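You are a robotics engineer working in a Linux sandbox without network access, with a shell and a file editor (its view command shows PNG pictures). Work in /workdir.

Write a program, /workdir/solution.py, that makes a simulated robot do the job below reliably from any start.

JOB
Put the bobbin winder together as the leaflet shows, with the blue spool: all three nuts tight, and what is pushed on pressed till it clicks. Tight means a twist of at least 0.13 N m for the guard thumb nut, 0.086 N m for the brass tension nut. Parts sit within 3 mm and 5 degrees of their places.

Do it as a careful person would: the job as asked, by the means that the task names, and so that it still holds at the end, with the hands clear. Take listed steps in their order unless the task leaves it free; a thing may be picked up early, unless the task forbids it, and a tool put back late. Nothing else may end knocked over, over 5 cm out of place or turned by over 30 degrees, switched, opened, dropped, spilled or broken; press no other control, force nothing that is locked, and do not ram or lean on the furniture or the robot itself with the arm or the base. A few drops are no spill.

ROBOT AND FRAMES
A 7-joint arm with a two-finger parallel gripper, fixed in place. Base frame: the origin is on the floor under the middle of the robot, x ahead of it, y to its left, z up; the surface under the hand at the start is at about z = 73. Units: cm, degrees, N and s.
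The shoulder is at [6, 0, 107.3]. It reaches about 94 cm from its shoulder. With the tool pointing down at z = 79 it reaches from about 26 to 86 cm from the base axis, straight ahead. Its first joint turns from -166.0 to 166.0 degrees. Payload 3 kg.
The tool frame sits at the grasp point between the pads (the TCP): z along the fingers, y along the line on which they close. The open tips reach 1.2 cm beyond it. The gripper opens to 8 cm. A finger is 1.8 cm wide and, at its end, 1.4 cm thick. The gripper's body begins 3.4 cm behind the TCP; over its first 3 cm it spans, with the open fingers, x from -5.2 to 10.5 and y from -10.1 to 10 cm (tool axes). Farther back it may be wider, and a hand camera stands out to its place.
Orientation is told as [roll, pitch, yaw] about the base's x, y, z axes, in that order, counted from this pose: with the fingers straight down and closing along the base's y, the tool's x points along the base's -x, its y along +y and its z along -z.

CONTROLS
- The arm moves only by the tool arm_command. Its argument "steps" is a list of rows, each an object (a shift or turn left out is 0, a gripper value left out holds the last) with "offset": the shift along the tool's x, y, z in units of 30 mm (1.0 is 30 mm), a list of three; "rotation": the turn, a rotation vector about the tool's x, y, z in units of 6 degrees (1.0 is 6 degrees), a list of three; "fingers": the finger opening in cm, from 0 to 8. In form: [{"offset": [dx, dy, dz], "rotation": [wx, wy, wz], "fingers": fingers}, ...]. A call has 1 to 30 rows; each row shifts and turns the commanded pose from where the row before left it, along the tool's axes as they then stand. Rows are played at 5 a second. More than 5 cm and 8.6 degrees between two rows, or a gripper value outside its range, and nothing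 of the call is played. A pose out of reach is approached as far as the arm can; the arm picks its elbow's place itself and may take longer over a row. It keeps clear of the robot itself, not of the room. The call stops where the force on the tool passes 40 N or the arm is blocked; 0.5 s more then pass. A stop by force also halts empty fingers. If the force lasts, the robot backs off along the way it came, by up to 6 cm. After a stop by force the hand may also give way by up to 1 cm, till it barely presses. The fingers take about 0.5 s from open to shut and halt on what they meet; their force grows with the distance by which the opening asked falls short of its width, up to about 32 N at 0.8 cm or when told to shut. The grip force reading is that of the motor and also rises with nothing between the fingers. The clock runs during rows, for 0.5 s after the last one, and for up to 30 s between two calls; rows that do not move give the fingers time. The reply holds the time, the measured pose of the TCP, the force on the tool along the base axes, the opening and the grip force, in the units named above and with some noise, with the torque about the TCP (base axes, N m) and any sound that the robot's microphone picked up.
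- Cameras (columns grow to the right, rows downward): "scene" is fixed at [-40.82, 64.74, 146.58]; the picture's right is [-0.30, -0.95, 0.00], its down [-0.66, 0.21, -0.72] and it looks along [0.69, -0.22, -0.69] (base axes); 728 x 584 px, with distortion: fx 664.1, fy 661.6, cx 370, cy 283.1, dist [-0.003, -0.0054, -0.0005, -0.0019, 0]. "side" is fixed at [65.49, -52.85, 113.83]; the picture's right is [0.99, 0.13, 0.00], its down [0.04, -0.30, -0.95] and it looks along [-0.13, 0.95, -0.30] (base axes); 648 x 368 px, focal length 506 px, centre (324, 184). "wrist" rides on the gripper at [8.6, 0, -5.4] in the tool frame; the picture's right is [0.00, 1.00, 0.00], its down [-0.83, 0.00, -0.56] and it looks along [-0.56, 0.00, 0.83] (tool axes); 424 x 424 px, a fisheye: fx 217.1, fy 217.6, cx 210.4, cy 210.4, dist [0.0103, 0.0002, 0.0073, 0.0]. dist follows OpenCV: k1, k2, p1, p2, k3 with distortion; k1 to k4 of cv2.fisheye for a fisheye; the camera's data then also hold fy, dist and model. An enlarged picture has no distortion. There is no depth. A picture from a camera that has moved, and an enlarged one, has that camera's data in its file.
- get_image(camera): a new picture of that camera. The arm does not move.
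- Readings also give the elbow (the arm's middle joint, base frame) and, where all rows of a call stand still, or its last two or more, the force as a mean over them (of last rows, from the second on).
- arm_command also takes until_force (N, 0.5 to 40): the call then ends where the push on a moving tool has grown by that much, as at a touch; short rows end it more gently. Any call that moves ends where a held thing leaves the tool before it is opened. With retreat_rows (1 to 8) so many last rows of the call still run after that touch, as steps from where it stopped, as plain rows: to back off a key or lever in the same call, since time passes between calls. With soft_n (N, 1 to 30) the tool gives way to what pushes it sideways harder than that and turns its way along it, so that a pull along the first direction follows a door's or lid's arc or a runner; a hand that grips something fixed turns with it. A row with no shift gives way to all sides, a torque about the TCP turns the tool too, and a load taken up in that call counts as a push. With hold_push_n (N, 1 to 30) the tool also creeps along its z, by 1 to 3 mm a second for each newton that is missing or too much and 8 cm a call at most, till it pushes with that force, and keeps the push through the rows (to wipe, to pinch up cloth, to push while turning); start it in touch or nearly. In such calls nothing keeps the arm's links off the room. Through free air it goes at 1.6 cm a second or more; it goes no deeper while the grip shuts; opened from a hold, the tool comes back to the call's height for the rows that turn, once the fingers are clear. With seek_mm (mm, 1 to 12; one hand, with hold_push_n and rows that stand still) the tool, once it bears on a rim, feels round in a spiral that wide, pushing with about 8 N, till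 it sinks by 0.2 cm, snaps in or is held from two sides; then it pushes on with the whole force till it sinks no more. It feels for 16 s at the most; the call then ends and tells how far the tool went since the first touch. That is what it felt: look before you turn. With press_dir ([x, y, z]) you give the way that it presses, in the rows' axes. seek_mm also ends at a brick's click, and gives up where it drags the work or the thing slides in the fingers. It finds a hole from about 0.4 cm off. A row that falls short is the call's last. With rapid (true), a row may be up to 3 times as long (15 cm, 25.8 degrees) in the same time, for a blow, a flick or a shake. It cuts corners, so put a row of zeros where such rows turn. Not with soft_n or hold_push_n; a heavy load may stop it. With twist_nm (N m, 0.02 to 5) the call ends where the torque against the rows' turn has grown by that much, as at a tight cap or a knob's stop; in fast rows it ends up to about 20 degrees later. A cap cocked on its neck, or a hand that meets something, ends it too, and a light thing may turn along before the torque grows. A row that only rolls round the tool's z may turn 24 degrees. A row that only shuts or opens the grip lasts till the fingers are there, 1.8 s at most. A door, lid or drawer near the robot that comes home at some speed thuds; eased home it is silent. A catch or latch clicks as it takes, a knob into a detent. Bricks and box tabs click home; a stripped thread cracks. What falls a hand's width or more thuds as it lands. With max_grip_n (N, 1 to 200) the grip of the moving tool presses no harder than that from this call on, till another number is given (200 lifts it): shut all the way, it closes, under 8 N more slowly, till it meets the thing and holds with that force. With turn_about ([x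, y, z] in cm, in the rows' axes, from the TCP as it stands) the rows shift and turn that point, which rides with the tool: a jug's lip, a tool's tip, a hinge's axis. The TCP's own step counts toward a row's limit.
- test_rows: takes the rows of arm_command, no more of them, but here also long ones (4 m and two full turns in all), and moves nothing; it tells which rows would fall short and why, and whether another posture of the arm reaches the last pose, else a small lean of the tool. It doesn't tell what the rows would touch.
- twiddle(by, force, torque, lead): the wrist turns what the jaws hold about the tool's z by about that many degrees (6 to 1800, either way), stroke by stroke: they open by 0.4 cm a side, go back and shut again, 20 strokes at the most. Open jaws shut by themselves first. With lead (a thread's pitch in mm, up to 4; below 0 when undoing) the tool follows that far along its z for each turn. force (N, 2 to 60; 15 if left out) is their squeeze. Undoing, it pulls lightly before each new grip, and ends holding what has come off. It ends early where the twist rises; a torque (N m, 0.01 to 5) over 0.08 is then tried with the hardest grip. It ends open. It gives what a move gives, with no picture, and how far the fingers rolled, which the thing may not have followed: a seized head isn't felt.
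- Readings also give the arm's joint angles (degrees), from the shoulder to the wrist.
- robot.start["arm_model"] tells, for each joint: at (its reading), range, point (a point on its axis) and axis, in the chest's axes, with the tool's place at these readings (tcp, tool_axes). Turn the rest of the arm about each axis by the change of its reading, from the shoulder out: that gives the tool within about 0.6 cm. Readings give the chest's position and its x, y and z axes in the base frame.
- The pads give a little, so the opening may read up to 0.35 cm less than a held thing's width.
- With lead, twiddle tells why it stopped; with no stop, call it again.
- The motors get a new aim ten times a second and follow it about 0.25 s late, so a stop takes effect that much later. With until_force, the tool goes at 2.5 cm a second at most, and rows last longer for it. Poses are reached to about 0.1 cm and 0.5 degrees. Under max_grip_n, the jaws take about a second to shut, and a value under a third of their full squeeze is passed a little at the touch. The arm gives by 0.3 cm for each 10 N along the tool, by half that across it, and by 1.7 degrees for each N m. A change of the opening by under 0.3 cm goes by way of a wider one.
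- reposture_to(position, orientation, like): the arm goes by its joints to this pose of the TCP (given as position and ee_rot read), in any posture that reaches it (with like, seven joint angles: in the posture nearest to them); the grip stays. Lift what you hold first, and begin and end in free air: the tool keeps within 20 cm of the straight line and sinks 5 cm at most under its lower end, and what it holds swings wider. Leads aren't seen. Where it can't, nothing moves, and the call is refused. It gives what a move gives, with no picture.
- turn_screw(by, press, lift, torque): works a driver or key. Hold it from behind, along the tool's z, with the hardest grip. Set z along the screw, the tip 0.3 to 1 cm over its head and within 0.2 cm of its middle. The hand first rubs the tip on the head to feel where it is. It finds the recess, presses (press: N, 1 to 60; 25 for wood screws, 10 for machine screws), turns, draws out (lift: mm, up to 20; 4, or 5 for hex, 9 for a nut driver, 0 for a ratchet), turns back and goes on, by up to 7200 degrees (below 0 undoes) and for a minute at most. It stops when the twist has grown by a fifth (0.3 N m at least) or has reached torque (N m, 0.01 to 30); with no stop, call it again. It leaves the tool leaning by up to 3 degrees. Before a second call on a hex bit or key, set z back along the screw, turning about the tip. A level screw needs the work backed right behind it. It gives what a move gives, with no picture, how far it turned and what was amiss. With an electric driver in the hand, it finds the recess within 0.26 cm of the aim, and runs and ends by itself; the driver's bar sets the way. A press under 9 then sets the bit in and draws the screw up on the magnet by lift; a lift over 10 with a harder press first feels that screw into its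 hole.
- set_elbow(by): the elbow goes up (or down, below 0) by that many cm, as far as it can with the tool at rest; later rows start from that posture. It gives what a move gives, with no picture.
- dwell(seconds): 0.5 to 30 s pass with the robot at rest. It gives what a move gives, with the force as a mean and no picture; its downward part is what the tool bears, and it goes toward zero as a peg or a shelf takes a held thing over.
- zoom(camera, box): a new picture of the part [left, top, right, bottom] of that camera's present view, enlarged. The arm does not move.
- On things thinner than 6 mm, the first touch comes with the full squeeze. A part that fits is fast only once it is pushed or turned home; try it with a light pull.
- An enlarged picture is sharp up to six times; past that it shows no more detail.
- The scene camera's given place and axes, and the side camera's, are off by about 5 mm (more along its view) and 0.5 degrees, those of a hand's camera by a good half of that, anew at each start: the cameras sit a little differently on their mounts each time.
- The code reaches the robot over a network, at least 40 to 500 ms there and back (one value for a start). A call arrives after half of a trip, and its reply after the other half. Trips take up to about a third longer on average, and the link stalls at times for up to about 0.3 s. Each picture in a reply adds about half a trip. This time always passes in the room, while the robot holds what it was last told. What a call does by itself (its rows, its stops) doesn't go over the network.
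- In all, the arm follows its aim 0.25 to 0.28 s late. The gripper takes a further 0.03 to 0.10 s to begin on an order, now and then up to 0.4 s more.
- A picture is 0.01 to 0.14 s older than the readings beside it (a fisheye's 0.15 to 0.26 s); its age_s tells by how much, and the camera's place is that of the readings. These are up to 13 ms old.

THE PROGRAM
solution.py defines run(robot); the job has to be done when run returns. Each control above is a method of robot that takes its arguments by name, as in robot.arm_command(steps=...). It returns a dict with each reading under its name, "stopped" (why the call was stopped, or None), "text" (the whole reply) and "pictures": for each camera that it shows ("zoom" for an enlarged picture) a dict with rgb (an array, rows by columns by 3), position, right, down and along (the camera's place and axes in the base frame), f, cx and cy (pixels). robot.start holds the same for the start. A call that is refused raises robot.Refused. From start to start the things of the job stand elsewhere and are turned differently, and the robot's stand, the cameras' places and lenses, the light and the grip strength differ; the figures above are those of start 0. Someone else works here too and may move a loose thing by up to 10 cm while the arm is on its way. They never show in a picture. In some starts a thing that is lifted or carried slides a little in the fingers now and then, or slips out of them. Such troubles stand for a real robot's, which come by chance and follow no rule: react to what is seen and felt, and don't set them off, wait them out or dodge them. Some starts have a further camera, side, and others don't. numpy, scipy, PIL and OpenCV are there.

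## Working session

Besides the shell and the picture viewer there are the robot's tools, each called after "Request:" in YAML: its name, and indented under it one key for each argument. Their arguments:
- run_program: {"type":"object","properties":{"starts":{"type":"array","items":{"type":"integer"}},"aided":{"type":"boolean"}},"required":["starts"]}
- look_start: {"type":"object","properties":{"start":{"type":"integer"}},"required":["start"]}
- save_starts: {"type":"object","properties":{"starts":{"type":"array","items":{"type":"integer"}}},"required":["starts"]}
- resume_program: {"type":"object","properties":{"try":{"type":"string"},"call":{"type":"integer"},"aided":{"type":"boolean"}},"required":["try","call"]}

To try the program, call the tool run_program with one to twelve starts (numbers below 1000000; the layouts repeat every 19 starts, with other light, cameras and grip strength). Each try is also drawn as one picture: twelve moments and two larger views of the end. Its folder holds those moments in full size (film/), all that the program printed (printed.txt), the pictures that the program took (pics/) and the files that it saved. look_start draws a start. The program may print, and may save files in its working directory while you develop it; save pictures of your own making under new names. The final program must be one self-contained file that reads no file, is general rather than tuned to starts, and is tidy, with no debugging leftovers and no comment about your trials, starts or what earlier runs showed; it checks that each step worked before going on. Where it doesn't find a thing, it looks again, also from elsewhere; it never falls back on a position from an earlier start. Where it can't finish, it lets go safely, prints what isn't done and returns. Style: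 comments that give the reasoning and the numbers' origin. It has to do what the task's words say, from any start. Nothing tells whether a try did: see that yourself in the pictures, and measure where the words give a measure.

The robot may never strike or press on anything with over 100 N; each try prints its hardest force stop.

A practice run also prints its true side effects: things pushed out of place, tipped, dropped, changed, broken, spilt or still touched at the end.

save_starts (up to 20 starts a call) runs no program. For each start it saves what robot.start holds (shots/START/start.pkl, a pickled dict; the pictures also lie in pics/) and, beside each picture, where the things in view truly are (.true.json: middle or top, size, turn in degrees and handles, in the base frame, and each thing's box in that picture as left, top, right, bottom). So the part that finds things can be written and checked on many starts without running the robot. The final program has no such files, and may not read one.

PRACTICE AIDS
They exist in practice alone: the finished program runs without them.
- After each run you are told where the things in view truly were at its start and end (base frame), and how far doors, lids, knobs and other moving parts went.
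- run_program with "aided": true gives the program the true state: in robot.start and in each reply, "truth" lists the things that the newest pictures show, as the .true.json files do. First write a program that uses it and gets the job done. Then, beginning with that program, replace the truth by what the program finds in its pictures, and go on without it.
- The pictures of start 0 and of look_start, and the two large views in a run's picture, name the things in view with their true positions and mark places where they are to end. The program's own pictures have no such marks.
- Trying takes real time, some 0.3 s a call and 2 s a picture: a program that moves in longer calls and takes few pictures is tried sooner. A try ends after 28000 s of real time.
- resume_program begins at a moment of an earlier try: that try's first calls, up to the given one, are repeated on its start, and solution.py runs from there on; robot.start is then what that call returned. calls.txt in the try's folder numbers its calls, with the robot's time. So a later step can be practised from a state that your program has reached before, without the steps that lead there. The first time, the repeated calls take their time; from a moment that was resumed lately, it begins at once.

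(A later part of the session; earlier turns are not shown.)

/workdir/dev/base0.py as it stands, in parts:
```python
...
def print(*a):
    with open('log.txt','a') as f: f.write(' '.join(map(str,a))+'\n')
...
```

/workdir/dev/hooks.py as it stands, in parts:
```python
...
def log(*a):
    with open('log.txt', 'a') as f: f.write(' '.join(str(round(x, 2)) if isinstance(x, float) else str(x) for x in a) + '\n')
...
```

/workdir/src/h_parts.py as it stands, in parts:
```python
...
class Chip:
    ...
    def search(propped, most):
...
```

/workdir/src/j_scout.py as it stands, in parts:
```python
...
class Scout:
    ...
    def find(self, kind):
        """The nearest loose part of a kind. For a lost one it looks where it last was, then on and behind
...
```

```bash
cd /workdir; for s in 11 13; do python3 dev/digest.py 023_start$s | cut -c1-170 | grep -v "^ *MEASURE" ; done | head -110; python3 - <<'E'
import glob,re,numpy as np,collections
def nums(s): return [float(x) for x in re.findall(r'-?\d+\.?\d*(?:e-?\d+)?',s)]
B=collections.defaultdict(list);S=collections.defaultdict(list);H=collections.defaultdict(list)
for d in glob.glob('runs/01[789]_*')+glob.glob('runs/02[03]_*'):
    if d.endswith('023_start35') or d.endswith('023_start34'): continue
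    try: L=open(d+'/log.txt').read().split('\n')
    except: continue
    for l in L:
        if l.startswith('STEP'): st=int(l.split()[1])
        if l.startswith('BODY'): B[st].append(nums(l))
        if l.startswith('SEAT'): S[st].append(nums(l)[-1])
        if l.startswith('HOLD'): H[st].append(nums(l))
for k in sorted(B):
    b=np.array(B[k]);h=np.array(H[k]);print(k,len(b),'mark',np.percentile(b[:,4],[0,10,50]).round(2),'cnt',np.percentile(b[:,5],[0,50]),'shift',np.percentile(np.hypot(b[:,0],b[:,1]),[50,90,100]).round(2),'yaw',np.percentile(abs(b[:,3]),[50,90,100]).round(2),'seat',np.percentile(S[k],[0,10,50]).round(2),'holdy',np.percentile(abs(h[:,1]),[50,90,100]).round(2))
E
```

```text
== 023_start11
   [0 drive wheel call 85] #99 t=277 F [-0.3, -0.8, -0.4] gap 2.83 0.0 ['mean force: [-0.13, -0.17, 0.24]', 'heard: thud']
       NOTE injected drop drive wheel [59.71 18.1  85.09] body frame [-22.11  13.44   7.8 ] gap 0.02
   [1 motor pulley call 133] #147 t=368 F [0.4, 1.0, -0.3] gap 3.35 0.0 ['heard: thud']
       NOTE injected drop motor pulley [51.52 39.03 83.63] body frame [0.08 9.89 6.34] gap 0.03
       NOTE close motor pulley [56.23 44.56 77.53] tilt 1.7 yaw 120.2 [0.33, 0.3]
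   [2 wheel guard call 190] MOVE wheel guard [89.22 25.94 73.87] tilt 0.1 yaw 81.0 r 87.17 (0.0, 1.9) (True, (-8), -35, -5, 0, -15) [60.82 23.75 73.11] tilt 0.1 yaw 36.4
       STUCK the wheel guard cannot be brought to its place as it is held
       NOTE injected drop wheel guard [68.99 29.33 95.09] body frame [-17.09  -0.27  17.8 ] gap 0.0
       REVIEW thumb nut -0.1
       MOVE wheel guard [68.98 29.69 76.01] tilt 17.4 yaw 89.9 r 69.63 (0.0, 1.9) (False, (179), -15, 0, 0, 0) [17.56 70.96 73.09] tilt 0.0 yaw 162.1
   [3 thumb nut call 267] MOVE thumb nut [74.98 34.62 73.49] tilt 32.8 yaw -77.1 r 77.18 (0.3, 1.3) (False, (-250), -35, 0, 0, 0) [65.11 27.94 73.09] tilt 0.0 yaw 106.6
       STUCK the thumb nut lies otherwise than it seemed to
       MOVE thumb nut [75.   34.78 73.46] tilt 29.9 yaw -73.5 r 77.27 (0.3, 1.3) (True, (-243), 0, 0, 0, 0) [64.97 28.23 73.44] tilt 29.9 yaw 115.3
       STUCK the thumb nut lies otherwise than it seemed to
       MOVE thumb nut [74.92 34.77 73.4 ] tilt 22.7 yaw -70.9 r 77.2 (0.3, 1.3) (True, (-237), 0, 0, 0, -20) [64.95 28.13 73.36] tilt 22.7 yaw 27.1
       #291 t=670 F [0.1, -1.1, -0.2] gap 3.6 0.1 ['heard: thud']
       NOTE injected drop thumb nut [74.62 34.55 85.09] body frame [-15.45  -7.79   7.8 ] gap 0.0
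       TIGHTEN [-0.01, 0.1, 0.05, 0.08, -0.05, 0.06, 0.05, 0.15, 0.26, 0.37]
   [4 thumb nut call 385] #399 t=866 F [0.1, -0.8, 0.0] gap 3.45 0.0 ['heard: thud']
       NOTE injected drop thumb nut [53.66 28.37 85.09] body frame [-10.2   13.43   7.8 ] gap 0.0
   [5 guide post call 494] MOVE guide post [89.32 15.21 74.53] tilt 91.1 yaw 30.3 r 84.7 (1.25, 3.5) (True, (30), 25, 0, 0.5, 60) [77.69  9.9  74.55] tilt 91.1 yaw -39.1
       STUCK the guide post cannot be brought to its place as it is held
       MOVE guide post [75.45  9.99 74.46] tilt 89.6 yaw 19.8 r 70.16 (1.25, 3.5) (True, (-160), 0, 0, 0, 0) [78.59  8.28 74.47] tilt 89.6 yaw -83.3
       MOVE guide post [78.66  8.2  74.46] tilt 89.5 yaw -83.8 r 73.12 (1.25, 3.5) (False, (-263), -53, 0, 0, 0) [63.65 46.6  77.34] tilt 0.0 yaw 120.3
       GUIDE [-0.04 -0.01  0.  ] 0.83 20
       HOLD guide post [-1.1   0.12  0.95] [-2.21  1.22 -2.93] 0.82
       NOTE close guide post [63.67 46.64 77.4 ] tilt 0.0 yaw 121.8 [0.71, 0.77]
       NOTE post off by 1.37
   [7 bobbin call 631] MOVE bobbin [93.85 -0.58 73.12] tilt 0.6 yaw 94.1 r 87.85 (0.0, 1.1) (False, (255), -35, 0, 0, 0) [77.54  3.74 73.89] tilt 0.0 yaw 84.4
       NOTE injected drop bobbin [77.69  4.14 78.53] body frame [-43.22   4.99   1.24] gap 0.0
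       SEAT bobbin [-0.08  0.04  0.17] 0.01 0.92
   [8 tension disc call 681] NOTE injected drop tension disc [66.73 40.89 85.09] body frame [-5.96 -4.24  7.8 ] gap 0.0
       NOTE close tension disc [66.72 40.84 78.01] tilt 1.9 yaw 120.3 [0.3, 0.29]
   [10 spring call 764] NOTE injected drop spring [42.99 49.52 85.09] body frame [13.49 11.88  7.8 ] gap 0.0
   [12 spool pin call 899] NOTE injected drop spool pin [61.82 35.11 89.7 ] body frame [-8.47  2.97 12.41] gap 0.0
       NOTE close spool pin [61.83 35.09 77.41] tilt 0.3 yaw 120.5 [0.28, 0.35]
       MOVE spool pin [60.16 35.26 77.55] tilt 66.9 yaw -139.4 r 64.63 (2.2, 8.9) (True, (220), 0, 0, 0, -20) [52.04 41.54 73.44] tilt 66.9 yaw -33.9
       STUCK the spool pin cannot be brought to its place as it is held
       MOVE spool pin [47.08 34.4  74.18] tilt 95.0 yaw 142.5 r 53.58 (2.2, 8.9) (True, (142), 15, 0, 0, 0) [59.65 27.72 74.17] tilt 95.0 yaw 13.4
       MOVE spool pin [59.87 27.64 74.03] tilt 93.5 yaw -76.8 r 60.55 (2.2, 8.9) (False, (-76), 62, 0, 0, 0) [61.81 35.07 77.39] tilt 0.0 yaw 120.5
       BODY [ 0.27  0.14 -0.  ] -1.56 0.54 924
       GUIDE [-0.03  0.11  0.  ] 0.22 150
       SEEK gap 0.46 33.3 ['mean force: [-0.29, -0.04, 2.69]', 'the tool went since the first touch: [-0.23, -0.1, -1.2]', 'stopped in row 2: it sank and bears again, or 
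       RECOGNISE 0.32 [59.61 33.49 77.39] tilt 1.5 yaw 117.1
       STUCK the spool pin is not where it was
       NOTE close spool pin [61.86 35.02 78.27] tilt 0.6 yaw 119.0 [0.31, 0.18]
       MOVE spool pin [61.01 34.07 78.05] tilt 82.2 yaw -76.8 r 64.7 (2.2, 8.9) (False, (-256), -62, 0, 0, 0) [61.84 35.17 77.39] tilt 0.0 yaw 119.0
       RECOGNISE 0.0 None
       STUCK the spool pin is not where it was
       NOTE close spool pin [61.87 35.02 78.26] tilt 1.1 yaw 119.0 [0.33, 0.19]
       MOVE spool pin [61.01 34.1  77.91] tilt 80.0 yaw -76.6 r 64.72 (2.2, 8.9) (False, (-256), -62, 0, 0, 0) [61.84 35.17 77.39] tilt 0.0 yaw 119.0
       RECOGNISE 0.0 None
       STUCK the spool pin is not where it was
       NOTE close spool pin [61.81 35.14 78.35] tilt 14.7 yaw 120.1 [0.27, 0.21]
       MOVE spool pin [60.91 34.02 78.14] tilt 82.7 yaw -77.7 r 64.6 (2.2, 8.9) (False, (-257), -62, 0, 0, 0) [61.84 35.17 77.39] tilt 0.0 yaw 119.0
       RECOGNISE 0.0 None
       STUCK the spool pin is not where it was
       NOTE close spool pin [61.81 35.29 77.37] tilt 0.8 yaw 119.0 [0.21, 0.21]
       MOVE spool pin [61.17 34.16 77.74] tilt 77.3 yaw -76.0 r 64.89 (2.2, 8.9) (False, (-255), -62, 0, 0, 0) [61.84 35.17 77.39] tilt 0.0 yaw 119.0
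       RECOGNISE 0.0 None
       STUCK the spool pin is not where it was
       NOTE close spool pin [61.73 35.25 77.46] tilt 1.1 yaw 119.0 [0.24, 0.18]
       STUCK there is no way to take the spool pin as it lies
       NOTE close spool pin [61.96 35.07 77.74] tilt 0.9 yaw 119.0 [0.29, 0.2]
       NOTE nudge spool pin [69.88 45.02 73.49] tilt 66.8 yaw 21.3 from [68.94 46.81 74.49] tilt 180.0 yaw -151.0 by [ 3.39 -6.12  0.  ]
       STUCK there is no way to take the spool pin as it lies
       NOTE nudge spool pin [56.4  32.08 82.55] tilt 123.8 yaw 112.6 from [59.97 30.87 78.68] tilt 180.0 yaw -76.0 by [-0.96  3.88  0.  ]
       STUCK there is no way to take the spool pin as it lies
       NOTE close spool pin [61.91 35.02 78.07] tilt 1.0 yaw 119.0 [0.3, 0.19]
       MOVE spool pin [59.5  37.37 78.48] tilt 96.1 yaw -55.9 r 65.26 (2.2, 8.9) (False, (-235), -62, 0, 0, 0) [61.84 35.17 77.39] tilt 0.0 yaw 119.0
       STUCK the fingers missed the spool pin
       NOTE close spool pin [62.01 35.09 78.4 ] tilt 15.9 yaw 116.6 [0.33, 0.24]
       MOVE spool pin [59.35 37.26 78.48] tilt 96.3 yaw -56.1 r 65.07 (2.2, 8.9) (False, (-56), 62, 0, 0, 0) [61.84 35.17 77.39] tilt 0.0 yaw 119.0
       RECOGNISE 0.0 None
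       STUCK the spool pin is not where it was
       NOTE FAILED STEP spool pin the spool pin is not where it was
   end: 12 spool pin call 899 | #1252 t=2838 FAILED spool pin the spool pin is not where it was
Stopped because the spool pin is not where it was. Not fitted: spool pin, felt pad, blue spool, spool cap.
== 023_start13
   [1 motor pulley call 108] NOTE injected drop motor pulley [43.02 51.21 84.26] body frame [2.51 3.   7.01] gap 0.0
       NOTE close motor pulley [43.05 51.26 77.34] tilt 1.8 yaw -33.8 [0.34, 0.37]
       MOVE motor pulley [42.24 52.82 78.21] tilt 90.0 yaw -157.7 r 64.06 (0.0, 1.2) (True, (-157), 0, 0, 0, 20) [52.32 38.78 74.05] tilt 90.0 yaw 174.5
       MOVE motor pulley [52.24 38.78 74.  ] tilt 90.3 yaw 174.8 r 60.35 (0.0, 1.2) (True, (-185), 15, 0, 0, 0) [60.99 35.37 74.25] tilt 23.5 yaw 0.0
       STUCK the motor pulley did not click
       MOVE motor pulley [42.96 51.18 78.66] tilt 180.0 yaw 146.4 r 63.13 (0.0, 1.2) (True, (240), -45, 0, 0, 0) [51.69 38.19 74.38] tilt 108.0 yaw 180.0
       MOVE motor pulley [53.11 37.71 74.02] tilt 90.3 yaw -120.6 r 60.35 (0.0, 1.2) (True, (59), 0, 0, 0, 0) [56.93 42.44 73.79] tilt 47.0 yaw 0.0
   [2 wheel guard call 301] NOTE injected drop wheel guard [47.98 44.42 85.67] body frame [10.36  0.1   8.41] gap 0.05
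       NOTE close wheel guard [45.42 49.93 78.22] tilt 5.3 yaw -34.1 [0.38, 0.38]
       RECOGNISE 0.83 [49.99 42.04 76.7 ] tilt 30.1 yaw -70.5
       STUCK the wheel guard lies otherwise than it seemed to
       MOVE wheel guard [49.99 42.04 76.7 ] tilt 30.1 yaw -70.5 r 60.85 (0.0, 1.9) (False, (-160), -15, 0, 0, 0) [57.93 29.71 73.85] tilt 0.0 yaw -60.2
   [3 thumb nut call 386] STUCK the fingers missed the thumb nut
       TIGHTEN [0.1, 0.13, 0.14, 0.24, 0.21, 0.09, 0.16, 0.23, 0.1, 0.05, 0.0, -0.04, -0.04, 0.12, 0.25, 0.24]
   [4 thumb nut call 500] NOTE injected drop thumb nut [78.5  33.53 85.05] body frame [41.77  8.07  7.8 ] gap 0.0
       GUIDE [ 0.03 -0.09 -0.  ] 0.35 40
       SEEK gap 1.99 20.9 ['mean force: [0.43, -0.12, 3.46]', 'the tool went since the first touch: [-0.22, 0.05, -0.51]', 'stopped in row 2: it sank and bears again, or 
       TIGHTEN [0.09, 0.06, 0.22, 0.13, 0.21, 0.24, 0.14, 0.14, 0.13, 0.1, 0.05, 0.01, -0.05, 0.25, 0.19, 0.2]
   [5 guide post call 618] MOVE guide post [56.32 14.74 74.51] tilt 90.0 yaw -108.8 r 52.43 (1.25, 3.5) (False, (251), 62, 0, 0, 0) [37.27 46.01 77.3 ] tilt 0.0 yaw -33.6
       RECOGNISE 0.56 [56.23 14.65 74.46] tilt 90.2 yaw -107.1
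       BODY [ 0.05 -0.06  0.  ] -0.66 0.77 682
       HOLD guide post [-0.02 -0.04 -0.03] [-0.26  2.38  0.12] 0.51
       THREAD the guide post sits otherwise in the fingers than it should
       THREAD the guide post cannot be brought to its place as it is held
       THREAD the guide post cannot be brought to its place as it is held
       STUCK the guide post cannot be brought to its place as it is held
       NOTE close guide post [37.21 45.79 78.55] tilt 17.1 yaw -28.6 [0.27, 0.12]
       NOTE close guide post [37.24 45.93 77.4 ] tilt 0.0 yaw -39.8 [0.73, 0.67]
       NOTE post off by -5.69
       NOTE close guide post [37.25 45.92 77.38] tilt 0.0 yaw -36.1 [0.76, 0.73]
0 29 mark [0.68 0.7  0.74] cnt [325. 413.] shift [0.03 0.05 0.07] yaw [0.04 0.08 0.15] seat [0.78 0.79 0.81] holdy [0.02 0.05 0.06]
1 40 mark [0.69 0.74 0.78] cnt [473.  717.5] shift [0.03 0.05 0.09] yaw [0.05 0.12 0.31] seat [0.34 0.78 0.92] holdy [0.02 0.04 0.08]
2 43 mark [0.52 0.69 0.76] cnt [ 26. 157.] shift [0.03 0.06 0.09] yaw [0.13 0.32 0.77] seat [0.3  0.43 0.87] holdy [0.02 0.06 0.07]
3 26 mark [0.71 0.75 0.78] cnt [430. 536.] shift [0.05 0.08 0.12] yaw [0.11 0.22 0.37] seat [0.76 0.78 0.84] holdy [0.02 0.06 0.09]
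4 24 mark [0.7  0.74 0.81] cnt [267.  464.5] shift [0.04 0.13 0.2 ] yaw [0.14 0.26 0.49] seat [0.76 0.8  0.85] holdy [0.02 0.06 0.09]
5 36 mark [0.67 0.74 0.78] cnt [396.  632.5] shift [0.06 0.14 0.26] yaw [0.17 0.34 0.66] seat [0.62 0.66 0.75] holdy [0.02 0.05 0.12]
6 17 mark [0.7  0.71 0.8 ] cnt [384. 480.] shift [0.05 0.08 0.09] yaw [0.1  0.18 0.23] seat [0.7  0.73 0.77] holdy [0.03 0.05 0.07]
7 17 mark [0.73 0.79 0.82] cnt [556. 620.] shift [0.03 0.06 0.08] yaw [0.05 0.14 0.27] seat [0.87 0.88 0.91] holdy [0.02 0.06 0.08]
8 18 mark [0.69 0.71 0.76] cnt [348. 435.] shift [0.05 0.07 0.08] yaw [0.06 0.16 0.33] seat [0.28 0.86 0.91] holdy [0.02 0.06 0.08]
9 16 mark [0.67 0.7  0.75] cnt [379.  466.5] shift [0.01 0.03 0.04] yaw [0.04 0.08 0.1 ] seat [0.82 0.84 0.9 ] holdy [0.02 0.05 0.08]
10 18 mark [0.65 0.71 0.74] cnt [420.  545.5] shift [0.02 0.03 0.03] yaw [0.03 0.09 0.14] seat [0.68 0.76 0.83] holdy [0.02 0.05 0.08]
11 17 mark [0.69 0.71 0.77] cnt [481. 651.] shift [0.03 0.05 0.06] yaw [0.06 0.11 0.11] seat [0.83 0.86 0.89] holdy [0.02 0.04 0.07]
12 16 mark [0.54 0.7  0.76] cnt [398.  456.5] shift [0.07 0.18 0.3 ] yaw [0.11 0.3  1.56] seat [0.74 0.8  0.84] holdy [0.03 0.04 0.05]
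13 15 mark [0.68 0.72 0.77] cnt [513. 631.] shift [0.03 0.05 0.06] yaw [0.11 0.16 0.19] seat [0.67 0.78 0.87] holdy [0.02 0.06 0.07]
14 22 mark [0.6  0.64 0.7 ] cnt [453.  512.5] shift [0.03 0.06 0.07] yaw [0.1  0.33 0.56] seat [0.4  0.57 0.75] holdy [0.02 0.05 0.08]
15 14 mark [0.67 0.73 0.78] cnt [682.  937.5] shift [0.03 0.05 0.07] yaw [0.1  0.23 0.41] seat [0.78 0.8  0.86] holdy [0.03 0.06 0.07]
```

```bash
cd /workdir; python3 dev/digest.py 023_start13 | cut -c1-170 | grep -v "^ *MEASURE" | sed -n '30,80p'; grep -B2 -A2 "passed its limit" runs/023_start13/log.txt | cut -c1-260; python3 - <<'E'
import glob,re
for d in sorted(glob.glob('runs/0*_*')):
    try: L=open(d+'/log.txt').read().split('\n')
    except: continue
    st='';g=None;n=0
    for i,l in enumerate(L):
        if l.startswith('STEP'): st=' '.join(l.split(' call')[0].split()[1:])
        if l.startswith('GRIP'): g=i;n+=1
        if 'left the tool' in l and not d.startswith('runs/023_start35'):
            t=re.search(r't=(\d+)',l);t0=[re.search(r't=(\d+)',x) for x in L[g-3:g] if 't=' in x]
            print(d[5:],st,'pick',n,'dt',int(t.group(1))-int(t0[-1].group(1)) if t0 else None,re.search(r"\{[^}]*\}",l).group(0)[:40],re.search(r'stopped in row \d+',l).group(0) if 'stopped in row' in l else '')
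E
```

```text
       NOTE post off by -5.69
       NOTE close guide post [37.25 45.92 77.38] tilt 0.0 yaw -36.1 [0.76, 0.73]
       NOTE post off by -1.96
   [7 bobbin call 810] SEAT bobbin [-0.1   0.01  0.14] 0.0 0.87
   [8 tension disc call 835] NOTE injected drop tension disc [25.04 51.92 83.68] body frame [-12.99  -6.37   6.43] gap 0.0
       NOTE close tension disc [32.05 49.84 77.92] tilt 0.7 yaw -34.0 [0.3, 0.27]
       MOVE tension disc [19.58 52.9  73.58] tilt 29.6 yaw 86.8 r 54.61 (0.0, 0.4) (True, (-133), 0, 0, 0.5, 0) [21.18 49.53 73.58] tilt 29.6 yaw 8.2
       #883 t=1648 F [0.2, -0.6, 0.7] gap 0.0 17.3 ['mean force: [-0.83, -0.72, 5.07]', 'stops so far: 1, the hardest at 40 N', 'stopped in row 2: the force on the tool p
       STUCK the fingers missed the tension disc
       STUCK there is no way to take the tension disc as it lies
       NOTE nudge tension disc [20.01 52.9  73.46] tilt 25.9 yaw 86.7 from [18.05 50.29 74.36] tilt 180.0 yaw -49.1 by [5.29 4.59 0.  ]
       #905 t=1710 F [-0.8, -0.5, -0.2] gap 0.0 0.1 ['stops so far: 2, the hardest at 40 N', 'stopped in row 12: the force on the tool passed its limit at 40 N (the readi
       STUCK there is no way to take the tension disc as it lies
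   [9 tension disc call 945] #959 t=1810 F [0.1, -0.8, 0.4] gap 3.97 0.1 ['heard: thud', 'stops so far: 2, the hardest at 40 N']
       NOTE injected drop tension disc [25.14 53.36 87.55] body frame [-13.68  -5.14  10.3 ] gap 0.0
       NOTE close tension disc [32.04 49.78 78.25] tilt 8.5 yaw -33.4 [0.49, 0.42]
   [11 brass nut call 1036] TIGHTEN [0.07, -0.05, -0.01, 0.02, 0.04, 0.1, 0.16, 0.18, 0.11, 0.16, 0.43]
   [12 spool pin call 1123] NOTE close spool pin [33.97 57.18 77.45] tilt 0.8 yaw 115.9 [0.81, 0.8]
   [15 spool cap call 1210] NOTE injected drop spool cap [33.89 57.28 90.61] body frame [-8.62  3.09 13.35] gap 0.01
       NOTE close spool cap [33.88 57.22 86.08] tilt 22.3 yaw -47.9 [0.81, 0.82]
       MOVE spool cap [33.88 57.22 86.08] tilt 22.3 yaw -47.9 r 63.65 (0.3, 1.6) (False, (-77), -15, 0, 0, 0) [25.34 65.01 73.85] tilt 0.0 yaw -16.8
   end: 15 spool cap call 1210 | #1281 t=2361 The bobbin winder is put together.
   #881 t=1646 mv {'steps': 8, 'until_force': 2.0}  [19.6, 52.77, 75.03] [0.0, 0.1, 130.4] F [-0.2, 0.6, -0.2] gap 4.17 0.1 ["stopped in row 8: the force on the tool changed by as much as was asked; the commanded pose now lies on the row's line, as far along a
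   #882 t=1647 mv {'steps': 1}  [19.6, 52.78, 75.16] [-0.1, 0.1, 130.4] F [0.0, 0.2, 0.7] gap 4.17 0.0 
   #883 t=1648 mv {'steps': 2} f=0.00 [19.57, 52.87, 75.46] [0.1, -0.4, 130.4] F [0.2, -0.6, 0.7] gap 0.0 17.3 ['mean force: [-0.83, -0.72, 5.07]', 'stops so far: 1, the hardest at 40 N', 'stopped in row 2: the force on the tool passed its limit at 40 N (the r
GRIP tension disc 0.0 2.6 17.3 miss [ 0.   -0.02 -0.04] [-0.03  0.09  0.3 ]
   #884 t=1650 mv {'steps': 2} f=4.20 [19.57, 52.87, 75.45] [0.1, -0.3, 130.4] F [-0.2, 0.2, -0.2] gap 4.21 0.0 ['mean force: [-0.07, -0.06, 0.35]', 'stops so far: 1, the hardest at 40 N']
--
NOTE nudge tension disc [20.01 52.9  73.46] tilt 25.9 yaw 86.7 from [18.05 50.29 74.36] tilt 180.0 yaw -49.1 by [5.29 4.59 0.  ]
   #904 t=1705 mv {'steps': 17} f=0.00 [18.1, 50.42, 82.32] [-0.1, 0.0, 130.8] F [0.1, 0.6, 0.3] gap 0.0 16.4 ['mean force: [-0.19, 0.12, 0.05]', 'stops so far: 1, the hardest at 40 N']
   #905 t=1710 mv {'steps': 12, 'until_force': 4.0}  [17.96, 50.25, 74.24] [-0.1, 0.0, 131.2] F [-0.8, -0.5, -0.2] gap 0.0 0.1 ['stops so far: 2, the hardest at 40 N', 'stopped in row 12: the force on the tool passed its limit at 40 N (the readings are from af
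   #906 t=1714 mv {'steps': 18, 'until_force': 5.0}  [23.33, 54.8, 74.39] [0.0, 0.0, 130.7] F [-0.9, -0.1, 0.5] gap 0.0 0.1 ['stops so far: 2, the hardest at 40 N']
   #907 t=1715 mv {'steps': 1}  [23.04, 54.62, 74.37] [-0.1, 0.0, 130.7] F [0.3, 0.0, 0.3] gap 0.0 0.2 ['stops so far: 2, the hardest at 40 N']
018_start4 0 drive wheel pick 1 dt 8 {'steps': 25} stopped in row 25Traceback (most recent call last):
  File "<stdin>", line 11, in <module>
AttributeError: 'NoneType' object has no attribute 'group'
```

```bash
cd /workdir; python3 - <<'E'
import glob,re
for d in sorted(glob.glob('runs/0*_*')):
    try: L=open(d+'/log.txt').read().split('\n')
    except: continue
    st='';g=None;n=0
    for i,l in enumerate(L):
        if l.startswith('STEP'): st=' '.join(l.split(' call')[0].split()[1:])
        if l.startswith('GRIP'): g=i;n+=1
        if 'left the tool' in l and l.startswith('   #') and not d.startswith('runs/023_start35'):
            t=re.search(r't=(\d+)',l);t0=[re.search(r't=(\d+)',x) for x in L[g-3:g] if 't=' in x]
            print(d[5:],st,'pick',n,'dt',int(t.group(1))-int(t0[-1].group(1)) if t0 and t else None,l[l.find('{'):l.find('F [')][:90],re.search(r'stopped in row \d+',l).group(0) if 'stopped in row' in l else '')
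E
sed -n '/^STEP 12 /,$p' runs/023_start11/log.txt | grep -E "look|^[A-Z]" | cut -c1-150 | head -60
```

```text
018_start4 0 drive wheel pick 1 dt 8 {'steps': 25}  [72.14, 24.55, 79.53] [-0.4, 44.8, 87.7]  stopped in row 25
019_start5 1 motor pulley pick 2 dt 4 {'steps': 21}  [53.76, -8.03, 85.05] [0.0, -0.1, 36.0]  stopped in row 7
019_start5 1 motor pulley pick 3 dt 2 {'steps': 3}  [52.34, -6.39, 78.61] [0.2, 0.1, -33.0]  stopped in row 2
019_start7 12 spool pin pick 18 dt 5 {'steps': 16}  [29.16, 39.65, 89.53] [-0.1, -0.7, 103.0]  stopped in row 10
019_start7 12 spool pin pick 19 dt 2 {'steps': 4, 'until_force': 15.0}  [28.6, 45.92, 77.17] [0.0, -6.9, 119.0]  stopped in row 4
020_start10 15 spool cap pick 24 dt 7 {'steps': 27}  [8.08, 58.58, 85.07] [-6.1, -10.7, 140.4]  stopped in row 18
020_start10 15 spool cap pick 25 dt 6 {'steps': 23}  [44.87, 45.21, 89.44] [-0.1, -0.3, 96.1]  stopped in row 15
020_start14 3 thumb nut pick 5 dt 3 {'steps': 4, 'until_force': 15.0}  [43.4, 22.24, 77.55] [0.1, 0.0, 74.6]  stopped in row 4
020_start9 8 tension disc pick 21 dt 5 {'steps': 18}  [41.67, 45.8, 83.87] [-0.3, -0.3, 99.3]  stopped in row 10
STEP 12 spool pin call 899 t 1835.8 cpu 171.25
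MOVE spool pin [41.61 53.65 74.07] tilt 0.9 yaw -88.4 r 64.4 (2.2, 8.9) (False, np.int64(195), 0, 0, 0, 0) None
   #903 look pick [41.59 53.59 78.66] 5.68
MEASURE spool pin [41.57 53.62 74.09] tilt 0.0 yaw -88.4 moved [-0.04 -0.03  0.02] 0.81
   #906 look pick [41.57 53.62 78.69] 5.68
MEASURE spool pin [41.54 53.64 74.09] tilt 0.0 yaw -88.4 moved [-0.03  0.02 -0.  ] 0.82
GRIP spool pin 0.53 0.6 33.1 miss [ 0.01  0.05 -0.01] [0.01 0.   0.01]
NOTE injected drop spool pin [61.82 35.11 89.7 ] body frame [-8.47  2.97 12.41] gap 0.0
THREAD injected drop
STUCK injected drop
   #918 look close [61.81 35.07 82.59] 5.78
   #920 look close [61.81 35.07 82.59] 5.78
NOTE close spool pin [61.83 35.09 77.41] tilt 0.3 yaw 120.5 [0.28, 0.35]
   #922 look find [61.83 35.03 73.09] 15.0
   #924 look find [61.83 35.03 73.09] 15.0
   #926 look seed [55.71 41.29 79.69] 3.53
SEED [55.71 41.29 79.69] 1.5 [('spool pin', 0.55, 66)]
   #928 look seed [57.88 38.72 77.79] 5.91
SEED [57.88 38.72 77.79] 3.9 []
   #930 look seed [66.93 22.13 74.09] 9.0
SEED [66.93 22.13 74.09] 8.9 [('spool pin', 0.35, 95)]
   #932 look seed [79.83 34.73 74.09] 9.0
SEED [79.83 34.73 74.09] 7.4 [('spool pin', 0.37, 94)]
MOVE spool pin [60.16 35.26 77.55] tilt 66.9 yaw -139.4 r 64.63 (2.2, 8.9) (True, np.float64(220.56675317610066), 0, 0, 0, -20) [52.04 41.54 73.44] ti
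   #936 look pick [57.41 38.48 79.35] 5.68
MEASURE spool pin [60.2  35.06 78.  ] tilt 73.3 yaw -141.6 moved [ 0.04 -0.2   0.46] 0.61
   #939 look pick [57.47 38.52 79.33] 5.68
MEASURE spool pin [60.18 35.14 77.73] tilt 70.3 yaw -141.2 moved [-0.02  0.07 -0.28] 0.68
GRIP spool pin 0.49 3.61 32.9 miss [-0.    0.06 -0.  ] [-0.51 -0.28 -0.17]
STUCK the spool pin cannot be brought to its place as it is held
   #955 look find [49.77 38.09 73.09] 15.0
   #957 look find [49.77 38.09 73.09] 15.0
REVIEW blue spool 0.8
   #959 look seed [55.41 41.29 79.69] 6.33
SEED [55.41 41.29 79.69] 4.3 []
   #961 look seed [56.31 47.59 79.69] 3.5
SEED [56.31 47.59 79.69] 0.9 []
   #963 look seed [54.51 50.89 79.69] 3.5
SEED [54.51 50.89 79.69] 1.2 []
   #965 look seed [41.97 53.09 74.09] 3.53
SEED [41.97 53.09 74.09] 1.5 []
   #967 look seed [37.17 41.99 74.09] 9.0
SEED [37.17 41.99 74.09] 13.2 [('spool pin', 0.32, 96)]
   #969 look seed [48.27 35.69 74.09] 9.0
SEED [48.27 35.69 74.09] 7.1 [('spool pin', 0.67, 95)]
   #971 look seed [58.78 33.02 77.79] 5.0
SEED [58.78 33.02 77.79] 3.0 []
MOVE spool pin [47.08 34.4  74.18] tilt 95.0 yaw 142.5 r 53.58 (2.2, 8.9) (True, np.float64(142.48639877721433), 15, 0, 0, 0) [59.65 27.72 74.17] tilt
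   #975 look pick [49.86 38.03 73.78] 5.68
MEASURE spool pin [47.03 34.46 74.21] tilt 95.4 yaw 142.5 moved [-0.05  0.06  0.02] 0.83
   #978 look pick [49.81 38.09 73.77] 5.68
MEASURE spool pin [47.03 34.46 74.21] tilt 95.5 yaw 142.4 moved [ 0.   -0.01  0.  ] 0.83
GRIP spool pin 0.43 0.6 32.6 miss [-0.07  0.01 -0.03] [ 0.04 -0.04  0.04]
   #994 look find [55.29 26.6  73.09] 15.0
   #996 look find [55.29 26.6  73.09] 15.0
REVIEW blue spool 0.69
   #998 look seed [58.48 33.32 77.79] 5.66
SEED [58.48 33.32 77.79] 3.7 [('spool pin', 0.05, 129)]
   #1000 look seed [54.51 43.99 79.69] 5.35
SEED [54.51 43.99 79.69] 3.4 []
```

```bash
cd /workdir; cat src/h_parts.py
```

```text
# ----------------------------------------------------------------------------------------------
# Telling the parts apart.
# ----------------------------------------------------------------------------------------------

# Tints counted from the table's. A colour has a second, paler entry where the light glares on it.
PALETTE = [('grey', -0.8, 0.1), ('grey', -0.42, 0.12), ('grey', -0.15, 0.05), ('grey', 0.15, -0.05),
           ('red', 0.7, 1.1), ('red', 0.35, 0.7), ('brass', 0.9, -0.65), ('brass', 0.1, -0.42),
           ('teal', -1.25, -0.6), ('teal', -0.85, -0.25), ('green', -0.55, -0.95), ('blue', -1.1, 0.62)]


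def colour_shares(tint):
    nearest = np.linalg.norm(tint[:, None] - np.array([entry[1:] for entry in PALETTE]), axis=2).argmin(1)
    shares = collections.Counter()
    for entry, count in zip(PALETTE, np.bincount(nearest, minlength=len(PALETTE))):
        shares[entry[0]] += count / max(len(tint), 1)
    return shares


def grown(mask, pixels):
    return np.uint8(cv2.distanceTransform(1 - mask, cv2.DIST_L2, 3) <= max(pixels, 1.0))


class Evidence:
    """A view, and which of its pixels are still to be accounted for by some part. `floor` tells what
    lies behind each pixel: 0 for wood, 1 and 2 for the winder's decks, -1 for anything else."""

    def __init__(self, view, room, skip=()):
        self.view, self.foreign = view, view.foreign.copy()
        view.blockers = room.solids(skip)
        rows, columns = view.rgb.shape[:2]
        pixels = np.stack(np.meshgrid(np.arange(columns), np.arange(rows)), -1)
        ground = view.on_plane(pixels, room.level)
        self.floor = np.int8(room.on_table(ground, 0.5) & ~room.under_leaflet(ground)) - 1
        self.open = ~self.mask(BODY, room.body)
        for number, (deck, size, fittings) in enumerate(room.decks(), 1):
            face = within(deck, size, view.on_plane(pixels, deck.p[2]), -0.4)
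            taken = self.mask(fittings, room.body)
            self.open &= ~taken
            face &= ~taken
            if face.sum() > 200:
                self.open[face], self.floor[face], self.foreign[face] = True, number, view.foreign_to(face)[face]
        self.open &= grown(view.silhouette(finger_shape(view.gap), view.tool), 0.4 * view.scale(view.tool.p)) == 0
        for shape, pose in room.solids([*skip, BODY, *BOARDS, *room.mounted]):
            self.cover(shape, pose)

    def mask(self, shape, pose):
        if self.view.camera.local(pose(shape.middle))[2] < 1.0:
            return np.zeros(self.floor.shape, bool)
        return grown(self.view.silhouette(shape, pose), min(0.3 * self.view.scale(pose(shape.middle)), 8)) > 0

    def cover(self, shape, pose):
        self.open &= ~self.mask(shape, pose)

    def unexplained(self, floors=(0, 1, 2)):
        return np.where(self.open & np.isin(self.floor, floors), self.foreign, np.float32(np.nan))


class Chip:
    """A small, coarse window of a view round a spot, in which many guesses can be tried quickly."""
    SCALE = 7.0     # pixels to the cm

    def __init__(self, item, spot, half):
        self.view, side = item.view, 2 * round(half * self.SCALE)
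        self.zoom = self.SCALE / self.view.scale(spot)
        self.corner = self.view.project(spot) - side / 2 / self.zoom
        signed = cv2.GaussianBlur(np.nan_to_num(item.unexplained() - 0.5), (0, 0), 0.4 / self.zoom)
        matrix = np.column_stack([np.eye(2) * self.zoom, (0.5 - self.corner) * self.zoom - 0.5])
        self.signed = cv2.warpAffine(signed, matrix, (side, side))

    def response(self, shape, pose, shifts):
        """For level shifts of a pose, how much less like wood its silhouette is than a ring round it."""
        inner = self.view.silhouette(shape, pose, self.corner, self.signed.shape, self.zoom)
        wider = grown(inner, 0.3 * self.SCALE)
        if not 0 < inner.sum() < wider.sum():
            return np.zeros(shifts.shape[:2], np.float32)
        x, y, width, height = cv2.boundingRect(wider)
        kernel = inner / np.float32(inner.sum()) - (wider - inner) / np.float32((wider - inner).sum())
        middle = pose(shape.middle)
        moved = (self.view.project(middle + shifts) - self.view.project(middle)) * self.zoom
        pad = int(np.abs(moved).max()) + 1
        around = np.pad(self.signed, pad)[y:y + height + 2 * pad, x:x + width + 2 * pad]
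        scores = cv2.matchTemplate(around, kernel[y:y + height, x:x + width], cv2.TM_CCORR)
        return cv2.remap(scores, np.float32(moved + pad), None, cv2.INTER_LINEAR)


def slide(chips, shape, pose, slack):
    """The pose within `slack` of the given one whose silhouette does best, with its score."""
    ticks = np.linspace(-slack, slack, 21)
    shifts = np.stack([*np.meshgrid(ticks, ticks), np.zeros((len(ticks),) * 2)], -1)
    scores = sum(chip.response(shape, pose, shifts) for chip in chips) / len(chips)
    cell = np.unravel_index(scores.argmax(), scores.shape)
    return float(scores[cell]), pose.shifted(shifts[cell])


def sharpest(views, point):
    return [view for view in views if view.scale(point) > max(other.scale(point) for other in views) / 2]


def likeness(evidence, kind, pose):
    """How well a part at a pose accounts for the pictures, up to 1: by its silhouette against the wood,
    by its edges and by its colour. None if too little of it would be in sight."""
    cover, spill, tints_seen, shades, best_share, sight = [], [], [], [], 0.0, 0.0
    for item in evidence:
        view = item.view
        inner = view.silhouette(kind.shape, pose)
        shown = (inner > 0) & item.open
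        if shown.sum() < max(0.3 * inner.sum(), 12):
            continue
        sight = max(sight, shown.sum() / inner.sum())
        width = 2 * round(0.25 * view.scale(pose.p)) + 1
        ring = cv2.dilate(inner, np.ones((width, width))) > inner
        cover.append(item.foreign[shown])
        spill.append(item.foreign[ring & item.open & (item.floor >= 0)])
        shades.append(view.shade[shown].mean())
        tints_seen.append(view.tint[shown][::max(1, shown.sum() // 200)])
        best_share = max(best_share, colour_shares(tints_seen[-1])[kind.colour])
    if sight < 0.4:
        return None
    spill = np.concatenate(spill)
    silhouette = np.concatenate(cover).mean() - spill.sum() / max(len(spill), 1)
    shares, shade = colour_shares(np.vstack(tints_seen)), np.mean(shades)
    wrong = 1 - sum(shares[colour] for colour in {'grey', kind.colour})
    flaws = wrong + 0.3 * max(0.0, 1 - best_share / 0.1) + max(0.0, kind.shades[0] - shade, shade - kind.shades[1])
    edges = agreement(sharpest([item.view for item in evidence], pose.p), kind.shape, pose)[0]
    return 0.4 * silhouette + 0.6 * edges - flaws


@functools.cache
def toppling(shape):
    """For each whole degree of tilt, the tilt at which a round part comes to rest when it is let go there."""
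    z0, z1, r0, r1 = shape.pieces[:, 2:].T
    z = np.concatenate([z0, z1]) - np.average((z0 + z1) / 2, weights=(z1 - z0) * (r0 + r1) ** 2)
    angles = np.radians(np.arange(181))[:, None]
    heights = (np.concatenate([r0, r1]) * np.sin(angles) - z * np.cos(angles)).max(1)      # of its centre of mass
    lower = np.array([min(range(max(tilt - 4, 0), min(tilt + 5, 181)), key=heights.__getitem__) for tilt in range(181)])
    for _ in range(8):
        lower = lower[lower]
    return lower


def resting_tilts(shape):
    if len(shape.boxes):
        return [0, 180]
    return sorted({0} | {tilt for tilt, count in collections.Counter(toppling(shape).tolist()).items() if count > 12})


TIPPINGS = np.array([turn(slope * heading(a)) for slope in (0, 3, 5, 7, 10, 14, 19, 25, 32) for a in range(0, 360, 15)])


def settled(room, shape, pose):
    """Tips an upright part the way that brings its middle lowest, as when one side is up on a board's edge."""
    middle = pose(shape.middle)
    rim = pose(shape.points[::len(shape.points) // 80 + 1]) - middle
    points = flat(middle) + rim @ TIPPINGS.transpose(0, 2, 1)
    heights = (room.ground(points) - points[..., 2]).max(1)
    R = TIPPINGS[heights.argmin()] @ pose.R
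    return Pose(flat(middle) + Z * heights.min() - R @ shape.middle, R)


def guesses(room, kind, spot, eye, propped):
    """The ways in which a part could rest where the eye sees a spot: by itself, or `propped` up by something."""
    shape, poses, tilts = kind.shape, [], resting_tilts(kind.shape)
    if propped:
        tilts = [12, 25] if kind.symmetry == 1 else [tilt for tilt in range(20, 170, 15) if shape.squat or 50 < tilt < 130]
    around = np.clip(shape.radius, 1.5, 2.0) * np.array([heading(a) for a in range(0, 360, 45)])
    for tilt, spin in itertools.product(tilts, (0, 90) if kind.symmetry == 1 and propped else (90,)):
        if kind.reversible and tilt > 100:
            continue
        turns = (8 if kind.symmetry == 1 else 1) if tilt % 180 == 0 else 8 if kind.reversible and tilt == 90 else 16
        for yaw in np.arange(turns) * 22.5:
            pose = Pose((0, 0, 0), turn(Z * yaw) @ turn(Y * tilt) @ turn(Z * spin))
            pose = pose.shifted(flat(spot - pose(shape.middle)) - Z * shape.lowest(pose))
            # A tall part shows beyond its foot.
            nearer = flat(eye - spot) * (pose(shape.middle)[2] - 0.7) / (eye[2] - spot[2])
            for by in [0 * X] + [nearer] * int(norm(nearer) > 0.8):
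                poses += [pose.shifted(by + Z * z) for z in np.unique(room.ground(spot + by + around)) if abs(z - spot[2]) < 2.6]
                if tilt == 0 and shape.squat:
                    tipped = [settled(room, shape, pose.shifted(by + more)) for more in [0 * X, *around[::2] / 3]]
                    poses += [pose for pose in tipped if pose.tilt > 1]
    return poses + [perch for perch in room.perches(kind) + room.pins(kind) if norm(flat(perch.p - spot)) < 3.0]


def at_rest(shape, pose):
    return any(abs(pose.tilt - tilt) <= 2 for tilt in resting_tilts(shape))


def oddness(room, kind, pose):
    """What speaks against a pose: a squat part seldom leaves its foot, and none floats, sinks into the
    ground or stands where a peg or socket does."""
    if any(norm(perch.p - pose.p) < 0.5 for perch in room.perches(kind) + room.pins(kind)):
        return 0.0
    points = pose(kind.shape.points)
    gap = (points[:, 2] - room.ground(points)).min()
    cores = np.array([flat(perch.p) + Z * (room.level + BOARD_HEIGHT + 0.3) for perch in room.perches()])
    taken = kind.shape.distance(pose.local(cores)).min() < 0.2
    return 0.12 * (kind.shape.squat and pose.tilt > 45) + 0.4 * np.clip(abs(gap) - 0.25, 0, 0.6) + 0.25 * taken


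def spins(kind, pose):
    """The poses that a part's outline hardly tells from this one, but its edges do: the post's eye any way
    round; the guard end for end, and slid by as much as takes its large hole for the same."""
    if kind.symmetry == 1:
        return [pose.shifted(pose.R[:, 0] * slid).turned(pose.axis * by) for by in (0, 180) for slid in (0, -1, 1, -2, 2)]
    return [pose.turned(pose.axis * by) for by in range(0, 180, 30 if kind.symmetry else 180)]


def recognise(evidence, room, kinds, spot):
    """For the kinds of part that could be at a spot: {kind: (likeness, pose)}."""
    evidence = [item for item in evidence if item.view.inside(item.view.project(spot), 3)]
    if not evidence:
        return {}
    views, chips = [item.view for item in evidence], [Chip(item, spot, 10.0) for item in evidence]
    eye = np.mean([view.camera.p for view in views], 0)
    results = {}

    def offer(kind, pose, handicap=0.0):
        pose = fit(views, kind.shape, pose, SETTLING if at_rest(kind.shape, pose) else LEANING, 0.3)
        pose = fit(sharpest(views, spot), kind.shape, pose, RESTING, 0.12)      # far views may be 1 mm off
        mark = (likeness(evidence, kind, pose) or 0.0) - oddness(room, kind, pose) - handicap
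        if mark > results.get(kind, (0.0,))[0]:
            results[kind] = mark, pose

    def search(propped, most):
        slid = [(*slide(chips, kind.shape, pose, 2.0), kind) for kind in kinds
                for pose in guesses(room, kind, spot, eye, propped)]
        least, tried = max([0.15] + [score - 0.3 for score, _, _ in slid]), collections.defaultdict(list)
        for _, pose, kind in sorted(((score - oddness(room, kind, pose), pose, kind) for score, pose, kind in slid
                                     if score > least), key=lambda guess: -guess[0]):
            shape = kind.shape
            if len(tried[kind]) == most or any(norm(pose.p - other.p) < 0.35 + 0.2 * shape.size
                                               and angle_between(pose.axis, other.axis) < (4 if pose.tilt < 20 else 25)
                                               for other in tried[kind]):
                continue
            tried[kind].append(pose)
            if kind.symmetry == 1 or 45 < pose.tilt < 135:      # a long outline needs a finer yaw than the guesses have
                pose = max((slide(chips, shape, pose.turned(Z * yaw, pose(shape.middle)), 0.8)
                            for yaw in np.arange(-12, 13, 3)), key=lambda slid: slid[0])[1]
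            for way in spins(kind, pose):
                offer(kind, way, 0.04 * propped)

    search(False, 3 if len(kinds) > 2 else 8)
    for kind in sorted(results, key=lambda kind: -results[kind][0])[:2]:
        if results[kind][0] < 0.65:     # it may have been caught by the edge of its shadow
            pose = results[kind][1]
            for by in (X, -X, Y, -Y):
                offer(kind, pose.shifted(by * min(0.6, 0.2 * kind.shape.size)))
    if len(kinds) <= 2 and all(mark < 0.65 for mark, _ in results.values()):
        search(True, 8)
    return results


SETTLING, LEANING = (1.0, 1.0, 0.03, 1.0, 1.0, 20.0), (1.0, 1.0, 0.1, 10.0, 10.0, 20.0)


def seeds(evidence, room, middle, half):
    """Where the pictures show something that no known thing accounts for: (spot, extent) of each patch."""
    views, patches = [item.view for item in evidence], []
    floors = [(Plan(views, middle, half), room.level + 1.0)]
    floors += [(Plan(views, deck.p, 16.0), deck.p[2] + 0.5) for deck, _, _ in room.decks()]
    for floor, (plan, z) in enumerate(floors):
        layer = plan.draw([item.unexplained([floor]) for item in evidence], z, 0.0)
        # Fill the parts' bores, then wipe out the thin shadows along the boards' edges.
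        layer = cv2.morphologyEx(layer, cv2.MORPH_CLOSE, np.ones((3, 3)))
        layer = cv2.morphologyEx(layer, cv2.MORPH_OPEN, cv2.getStructuringElement(cv2.MORPH_CROSS, (3, 3)))
        layer = cv2.GaussianBlur(layer, (0, 0), 1.0)
        count, labels = cv2.connectedComponents(np.uint8(layer > 0.3))
        depth = cv2.GaussianBlur(cv2.distanceTransform(np.uint8(labels > 0), cv2.DIST_L2, 5), (0, 0), 1.0)
        for label in range(1, count):
            inside = labels == label
            points, weights = plan.points[inside], depth[inside]
            if layer[inside].sum() * CELL ** 2 > 0.45:      # half of what the spring, the smallest part, covers
                spot = points[weights > 0.9 * weights.max()]
                spot = spot[np.linalg.norm(spot - spot.mean(0), axis=1).argmin()]
                patches.append((spot + Z * z, np.linalg.norm(points - spot, axis=1).max()))
    return patches


LIKELY = 0.35
```

```bash
cd /workdir; sed -n '/^STEP 3 /,/^STUCK/p' runs/023_start35/log.txt | grep -E "^[A-Z]|f=0.00" | sed 's/\[.stops so far[^]]*\]//; s/np.float64//g' | cut -c1-150 | awk 'NR<16 || NR%3==0' | head -50; grep -h "^CAL" runs/02[03]*/log.txt runs/019*/log.txt | sed 's/.*(\(0\.[0-9][0-9]\).*/\1/' | tr '\n' ' '; sed -n '/^STEP 1 /,/^STEP 2/p' runs/023_start35/log.txt | tail -16 | cut -c1-190
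```

```text
STEP 3 thumb nut call 476 t 971.6 cpu 182.96
MOVE thumb nut [47.41  3.41 73.15] tilt 0.6 yaw 89.9 r 41.55 (0.3, 1.3) (False, np.int64(135), 0, 0, 0, 0) None
MEASURE thumb nut [47.5   3.57 73.11] tilt 0.0 yaw 89.9 moved [ 0.09  0.16 -0.04] 0.89
MEASURE thumb nut [47.52  3.57 73.11] tilt 0.0 yaw 89.9 moved [ 0.02 -0.   -0.  ] 0.93
   #487 t=988 mv {'steps': 2} f=0.00 [47.59, 3.45, 74.57] [-0.1, 0.1, 45.2] F [-0.1, 0.5, -0.1] gap 2.02 20.9 ['mean force: [-0.08, 0.27, 0.03]', 'sto
GRIP thumb nut 2.02 2.25 20.9 miss [ 0.07 -0.12 -0.04] [0. 0. 0.]
BODY [-0.11  0.08  0.  ] -0.04 0.7 499
GUIDE [-0.06  0.05 -0.  ] 0.82 43
HOLD thumb nut [-0.03 -0.17 -0.01] [ 0.33 -0.45  0.  ] 0.86
MISS [ 0.   -0.02  0.08]
SLIDE 0.61
PUSH 4.0 0.61
   #505 t=1012 mv {'steps': 1} f=0.00 [34.91, 48.97, 81.15] [-0.4, -0.1, -111.1] F [-0.4, -0.4, 0.2] gap 2.02 21.3 ['mean force: [0.07, -0.16, 0.04]',
STROKE 0.0 102.2 0.51 [0.05, -0.01, -0.01] stopped in row 5: the torque grew by the amount asked; the commanded pose is now the measured one
TIGHTEN [-0.04, 0.01, 0.03, -0.01, -0.02, 0.01, 0.01, 0.03, -0.01, 0.0]
TIGHTEN [0.0, 0.03, 0.0, 0.0, 0.0, 0.0, -0.02, 0.01, -0.04, 0.06]
   #543 t=1056 mv {'steps': 1} f=0.00 [34.87, 48.95, 81.06] [-0.2, 0.0, -111.0] F [1.8, -1.0, 0.0] gap 2.12 21.5 ['mean force: [0.72, -0.46, 0.34]', '
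STROKE 779.2 -101.2 0.29 [0.08, -0.04, -0.05] None
   #561 t=1095 mv {'steps': 1} f=0.00 [34.91, 48.97, 80.8] [-0.1, -0.1, -110.4] F [-0.6, 0.6, 0.5] gap 1.95 20.8 ['mean force: [-0.58, 0.16, 0.39]', '
STROKE 1651.2 98.9 0.05 [0.03, 0.0, 0.04] stopped in row 5: the torque grew by the amount asked; the commanded pose is now the measured one
STROKE 1742.3 -100.8 0.03 [0.07, -0.02, -0.04] None
   #601 t=1152 mv {'steps': 1} f=0.00 [34.85, 48.93, 80.59] [0.2, 0.0, -111.0] F [2.2, -1.8, 0.3] gap 2.14 20.7 ['mean force: [1.78, -0.62, 0.02]', 's
SEAT thumb nut [ 0.01 -0.03 -0.02] -0.0 0.33
0.71 0.77 0.77 0.74 0.72 0.76 0.73 0.77 0.74 0.78 0.79 0.51 0.77 0.76 0.75 0.80 0.76 0.74 0.80 0.78    #262 t=570 mv {'steps': 6, 'until_force': 6.0}  [36.45, 46.85, 81.95] [0.2, 0.0, 126.5] F [-0.1, -1.0, -0.3] gap 1.8 20.6 ['mean force: [-0.04, 0.26, -0.56]']
   #263 look guide [36.33 46.9  78.14] 2.5
GUIDE [-0.05  0.04  0.  ] 0.54 73
   #264 look hold [36.43 46.87 81.07] 1.77
HOLD motor pulley [ 0.04 -0.16 -0.07] [ 0.18  0.14 -0.  ] 0.9
   #265 t=572 mv {'steps': 1}  [36.14, 46.79, 81.95] [0.1, 0.0, 126.5] F [0.0, 0.8, 0.4] gap 1.8 20.8 
   #266 t=573 mv {'steps': 3, 'until_force': 6.0}  [36.12, 46.75, 81.08] [0.2, 0.0, 126.5] F [0.3, -0.3, 0.2] gap 1.8 21.1 ['mean force: [-0.06, 0.51, -0.05]']
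   #267 t=574 mv {'steps': 3, 'until_force': 6.0}  [36.15, 46.77, 80.52] [0.2, 0.0, 126.5] F [-0.1, 0.4, -0.6] gap 1.8 20.5 ['mean force: [0.28, -0.01, -0.18]']
MISS [-0.02 -0.06  0.15]
   #268 t=578 mv {'steps': 19, 'until_force': 3.0, 'soft_n': 2.0}  [36.14, 46.84, 78.97] [0.1, 0.0, 126.5] F [0.4, 0.2, -2.2] gap 1.8 21.3 ['heard: snap', "stopped in row 17: the force on th
SLIDE 0.03
   #269 t=579 mv {'steps': 2} f=2.80 [36.13, 46.86, 79.06] [0.1, 0.0, 126.5] F [0.2, -0.2, -0.1] gap 2.85 0.1 ['mean force: [-0.38, -0.37, -0.43]']
   #270 t=582 mv {'steps': 8, 'until_force': 6.0}  [36.28, 46.85, 83.5] [0.2, 0.0, 126.5] F [-0.1, 0.7, 0.5] gap 2.85 0.1 ['mean force: [0.0, -0.07, 0.02]']
   #271 look seat [36.28 46.93 78.11] 2.37
SEAT motor pulley [ 0.03 -0.    0.03] 0.0 0.9
STEP 2 wheel guard call 271 t 582.1 cpu 120.93
```

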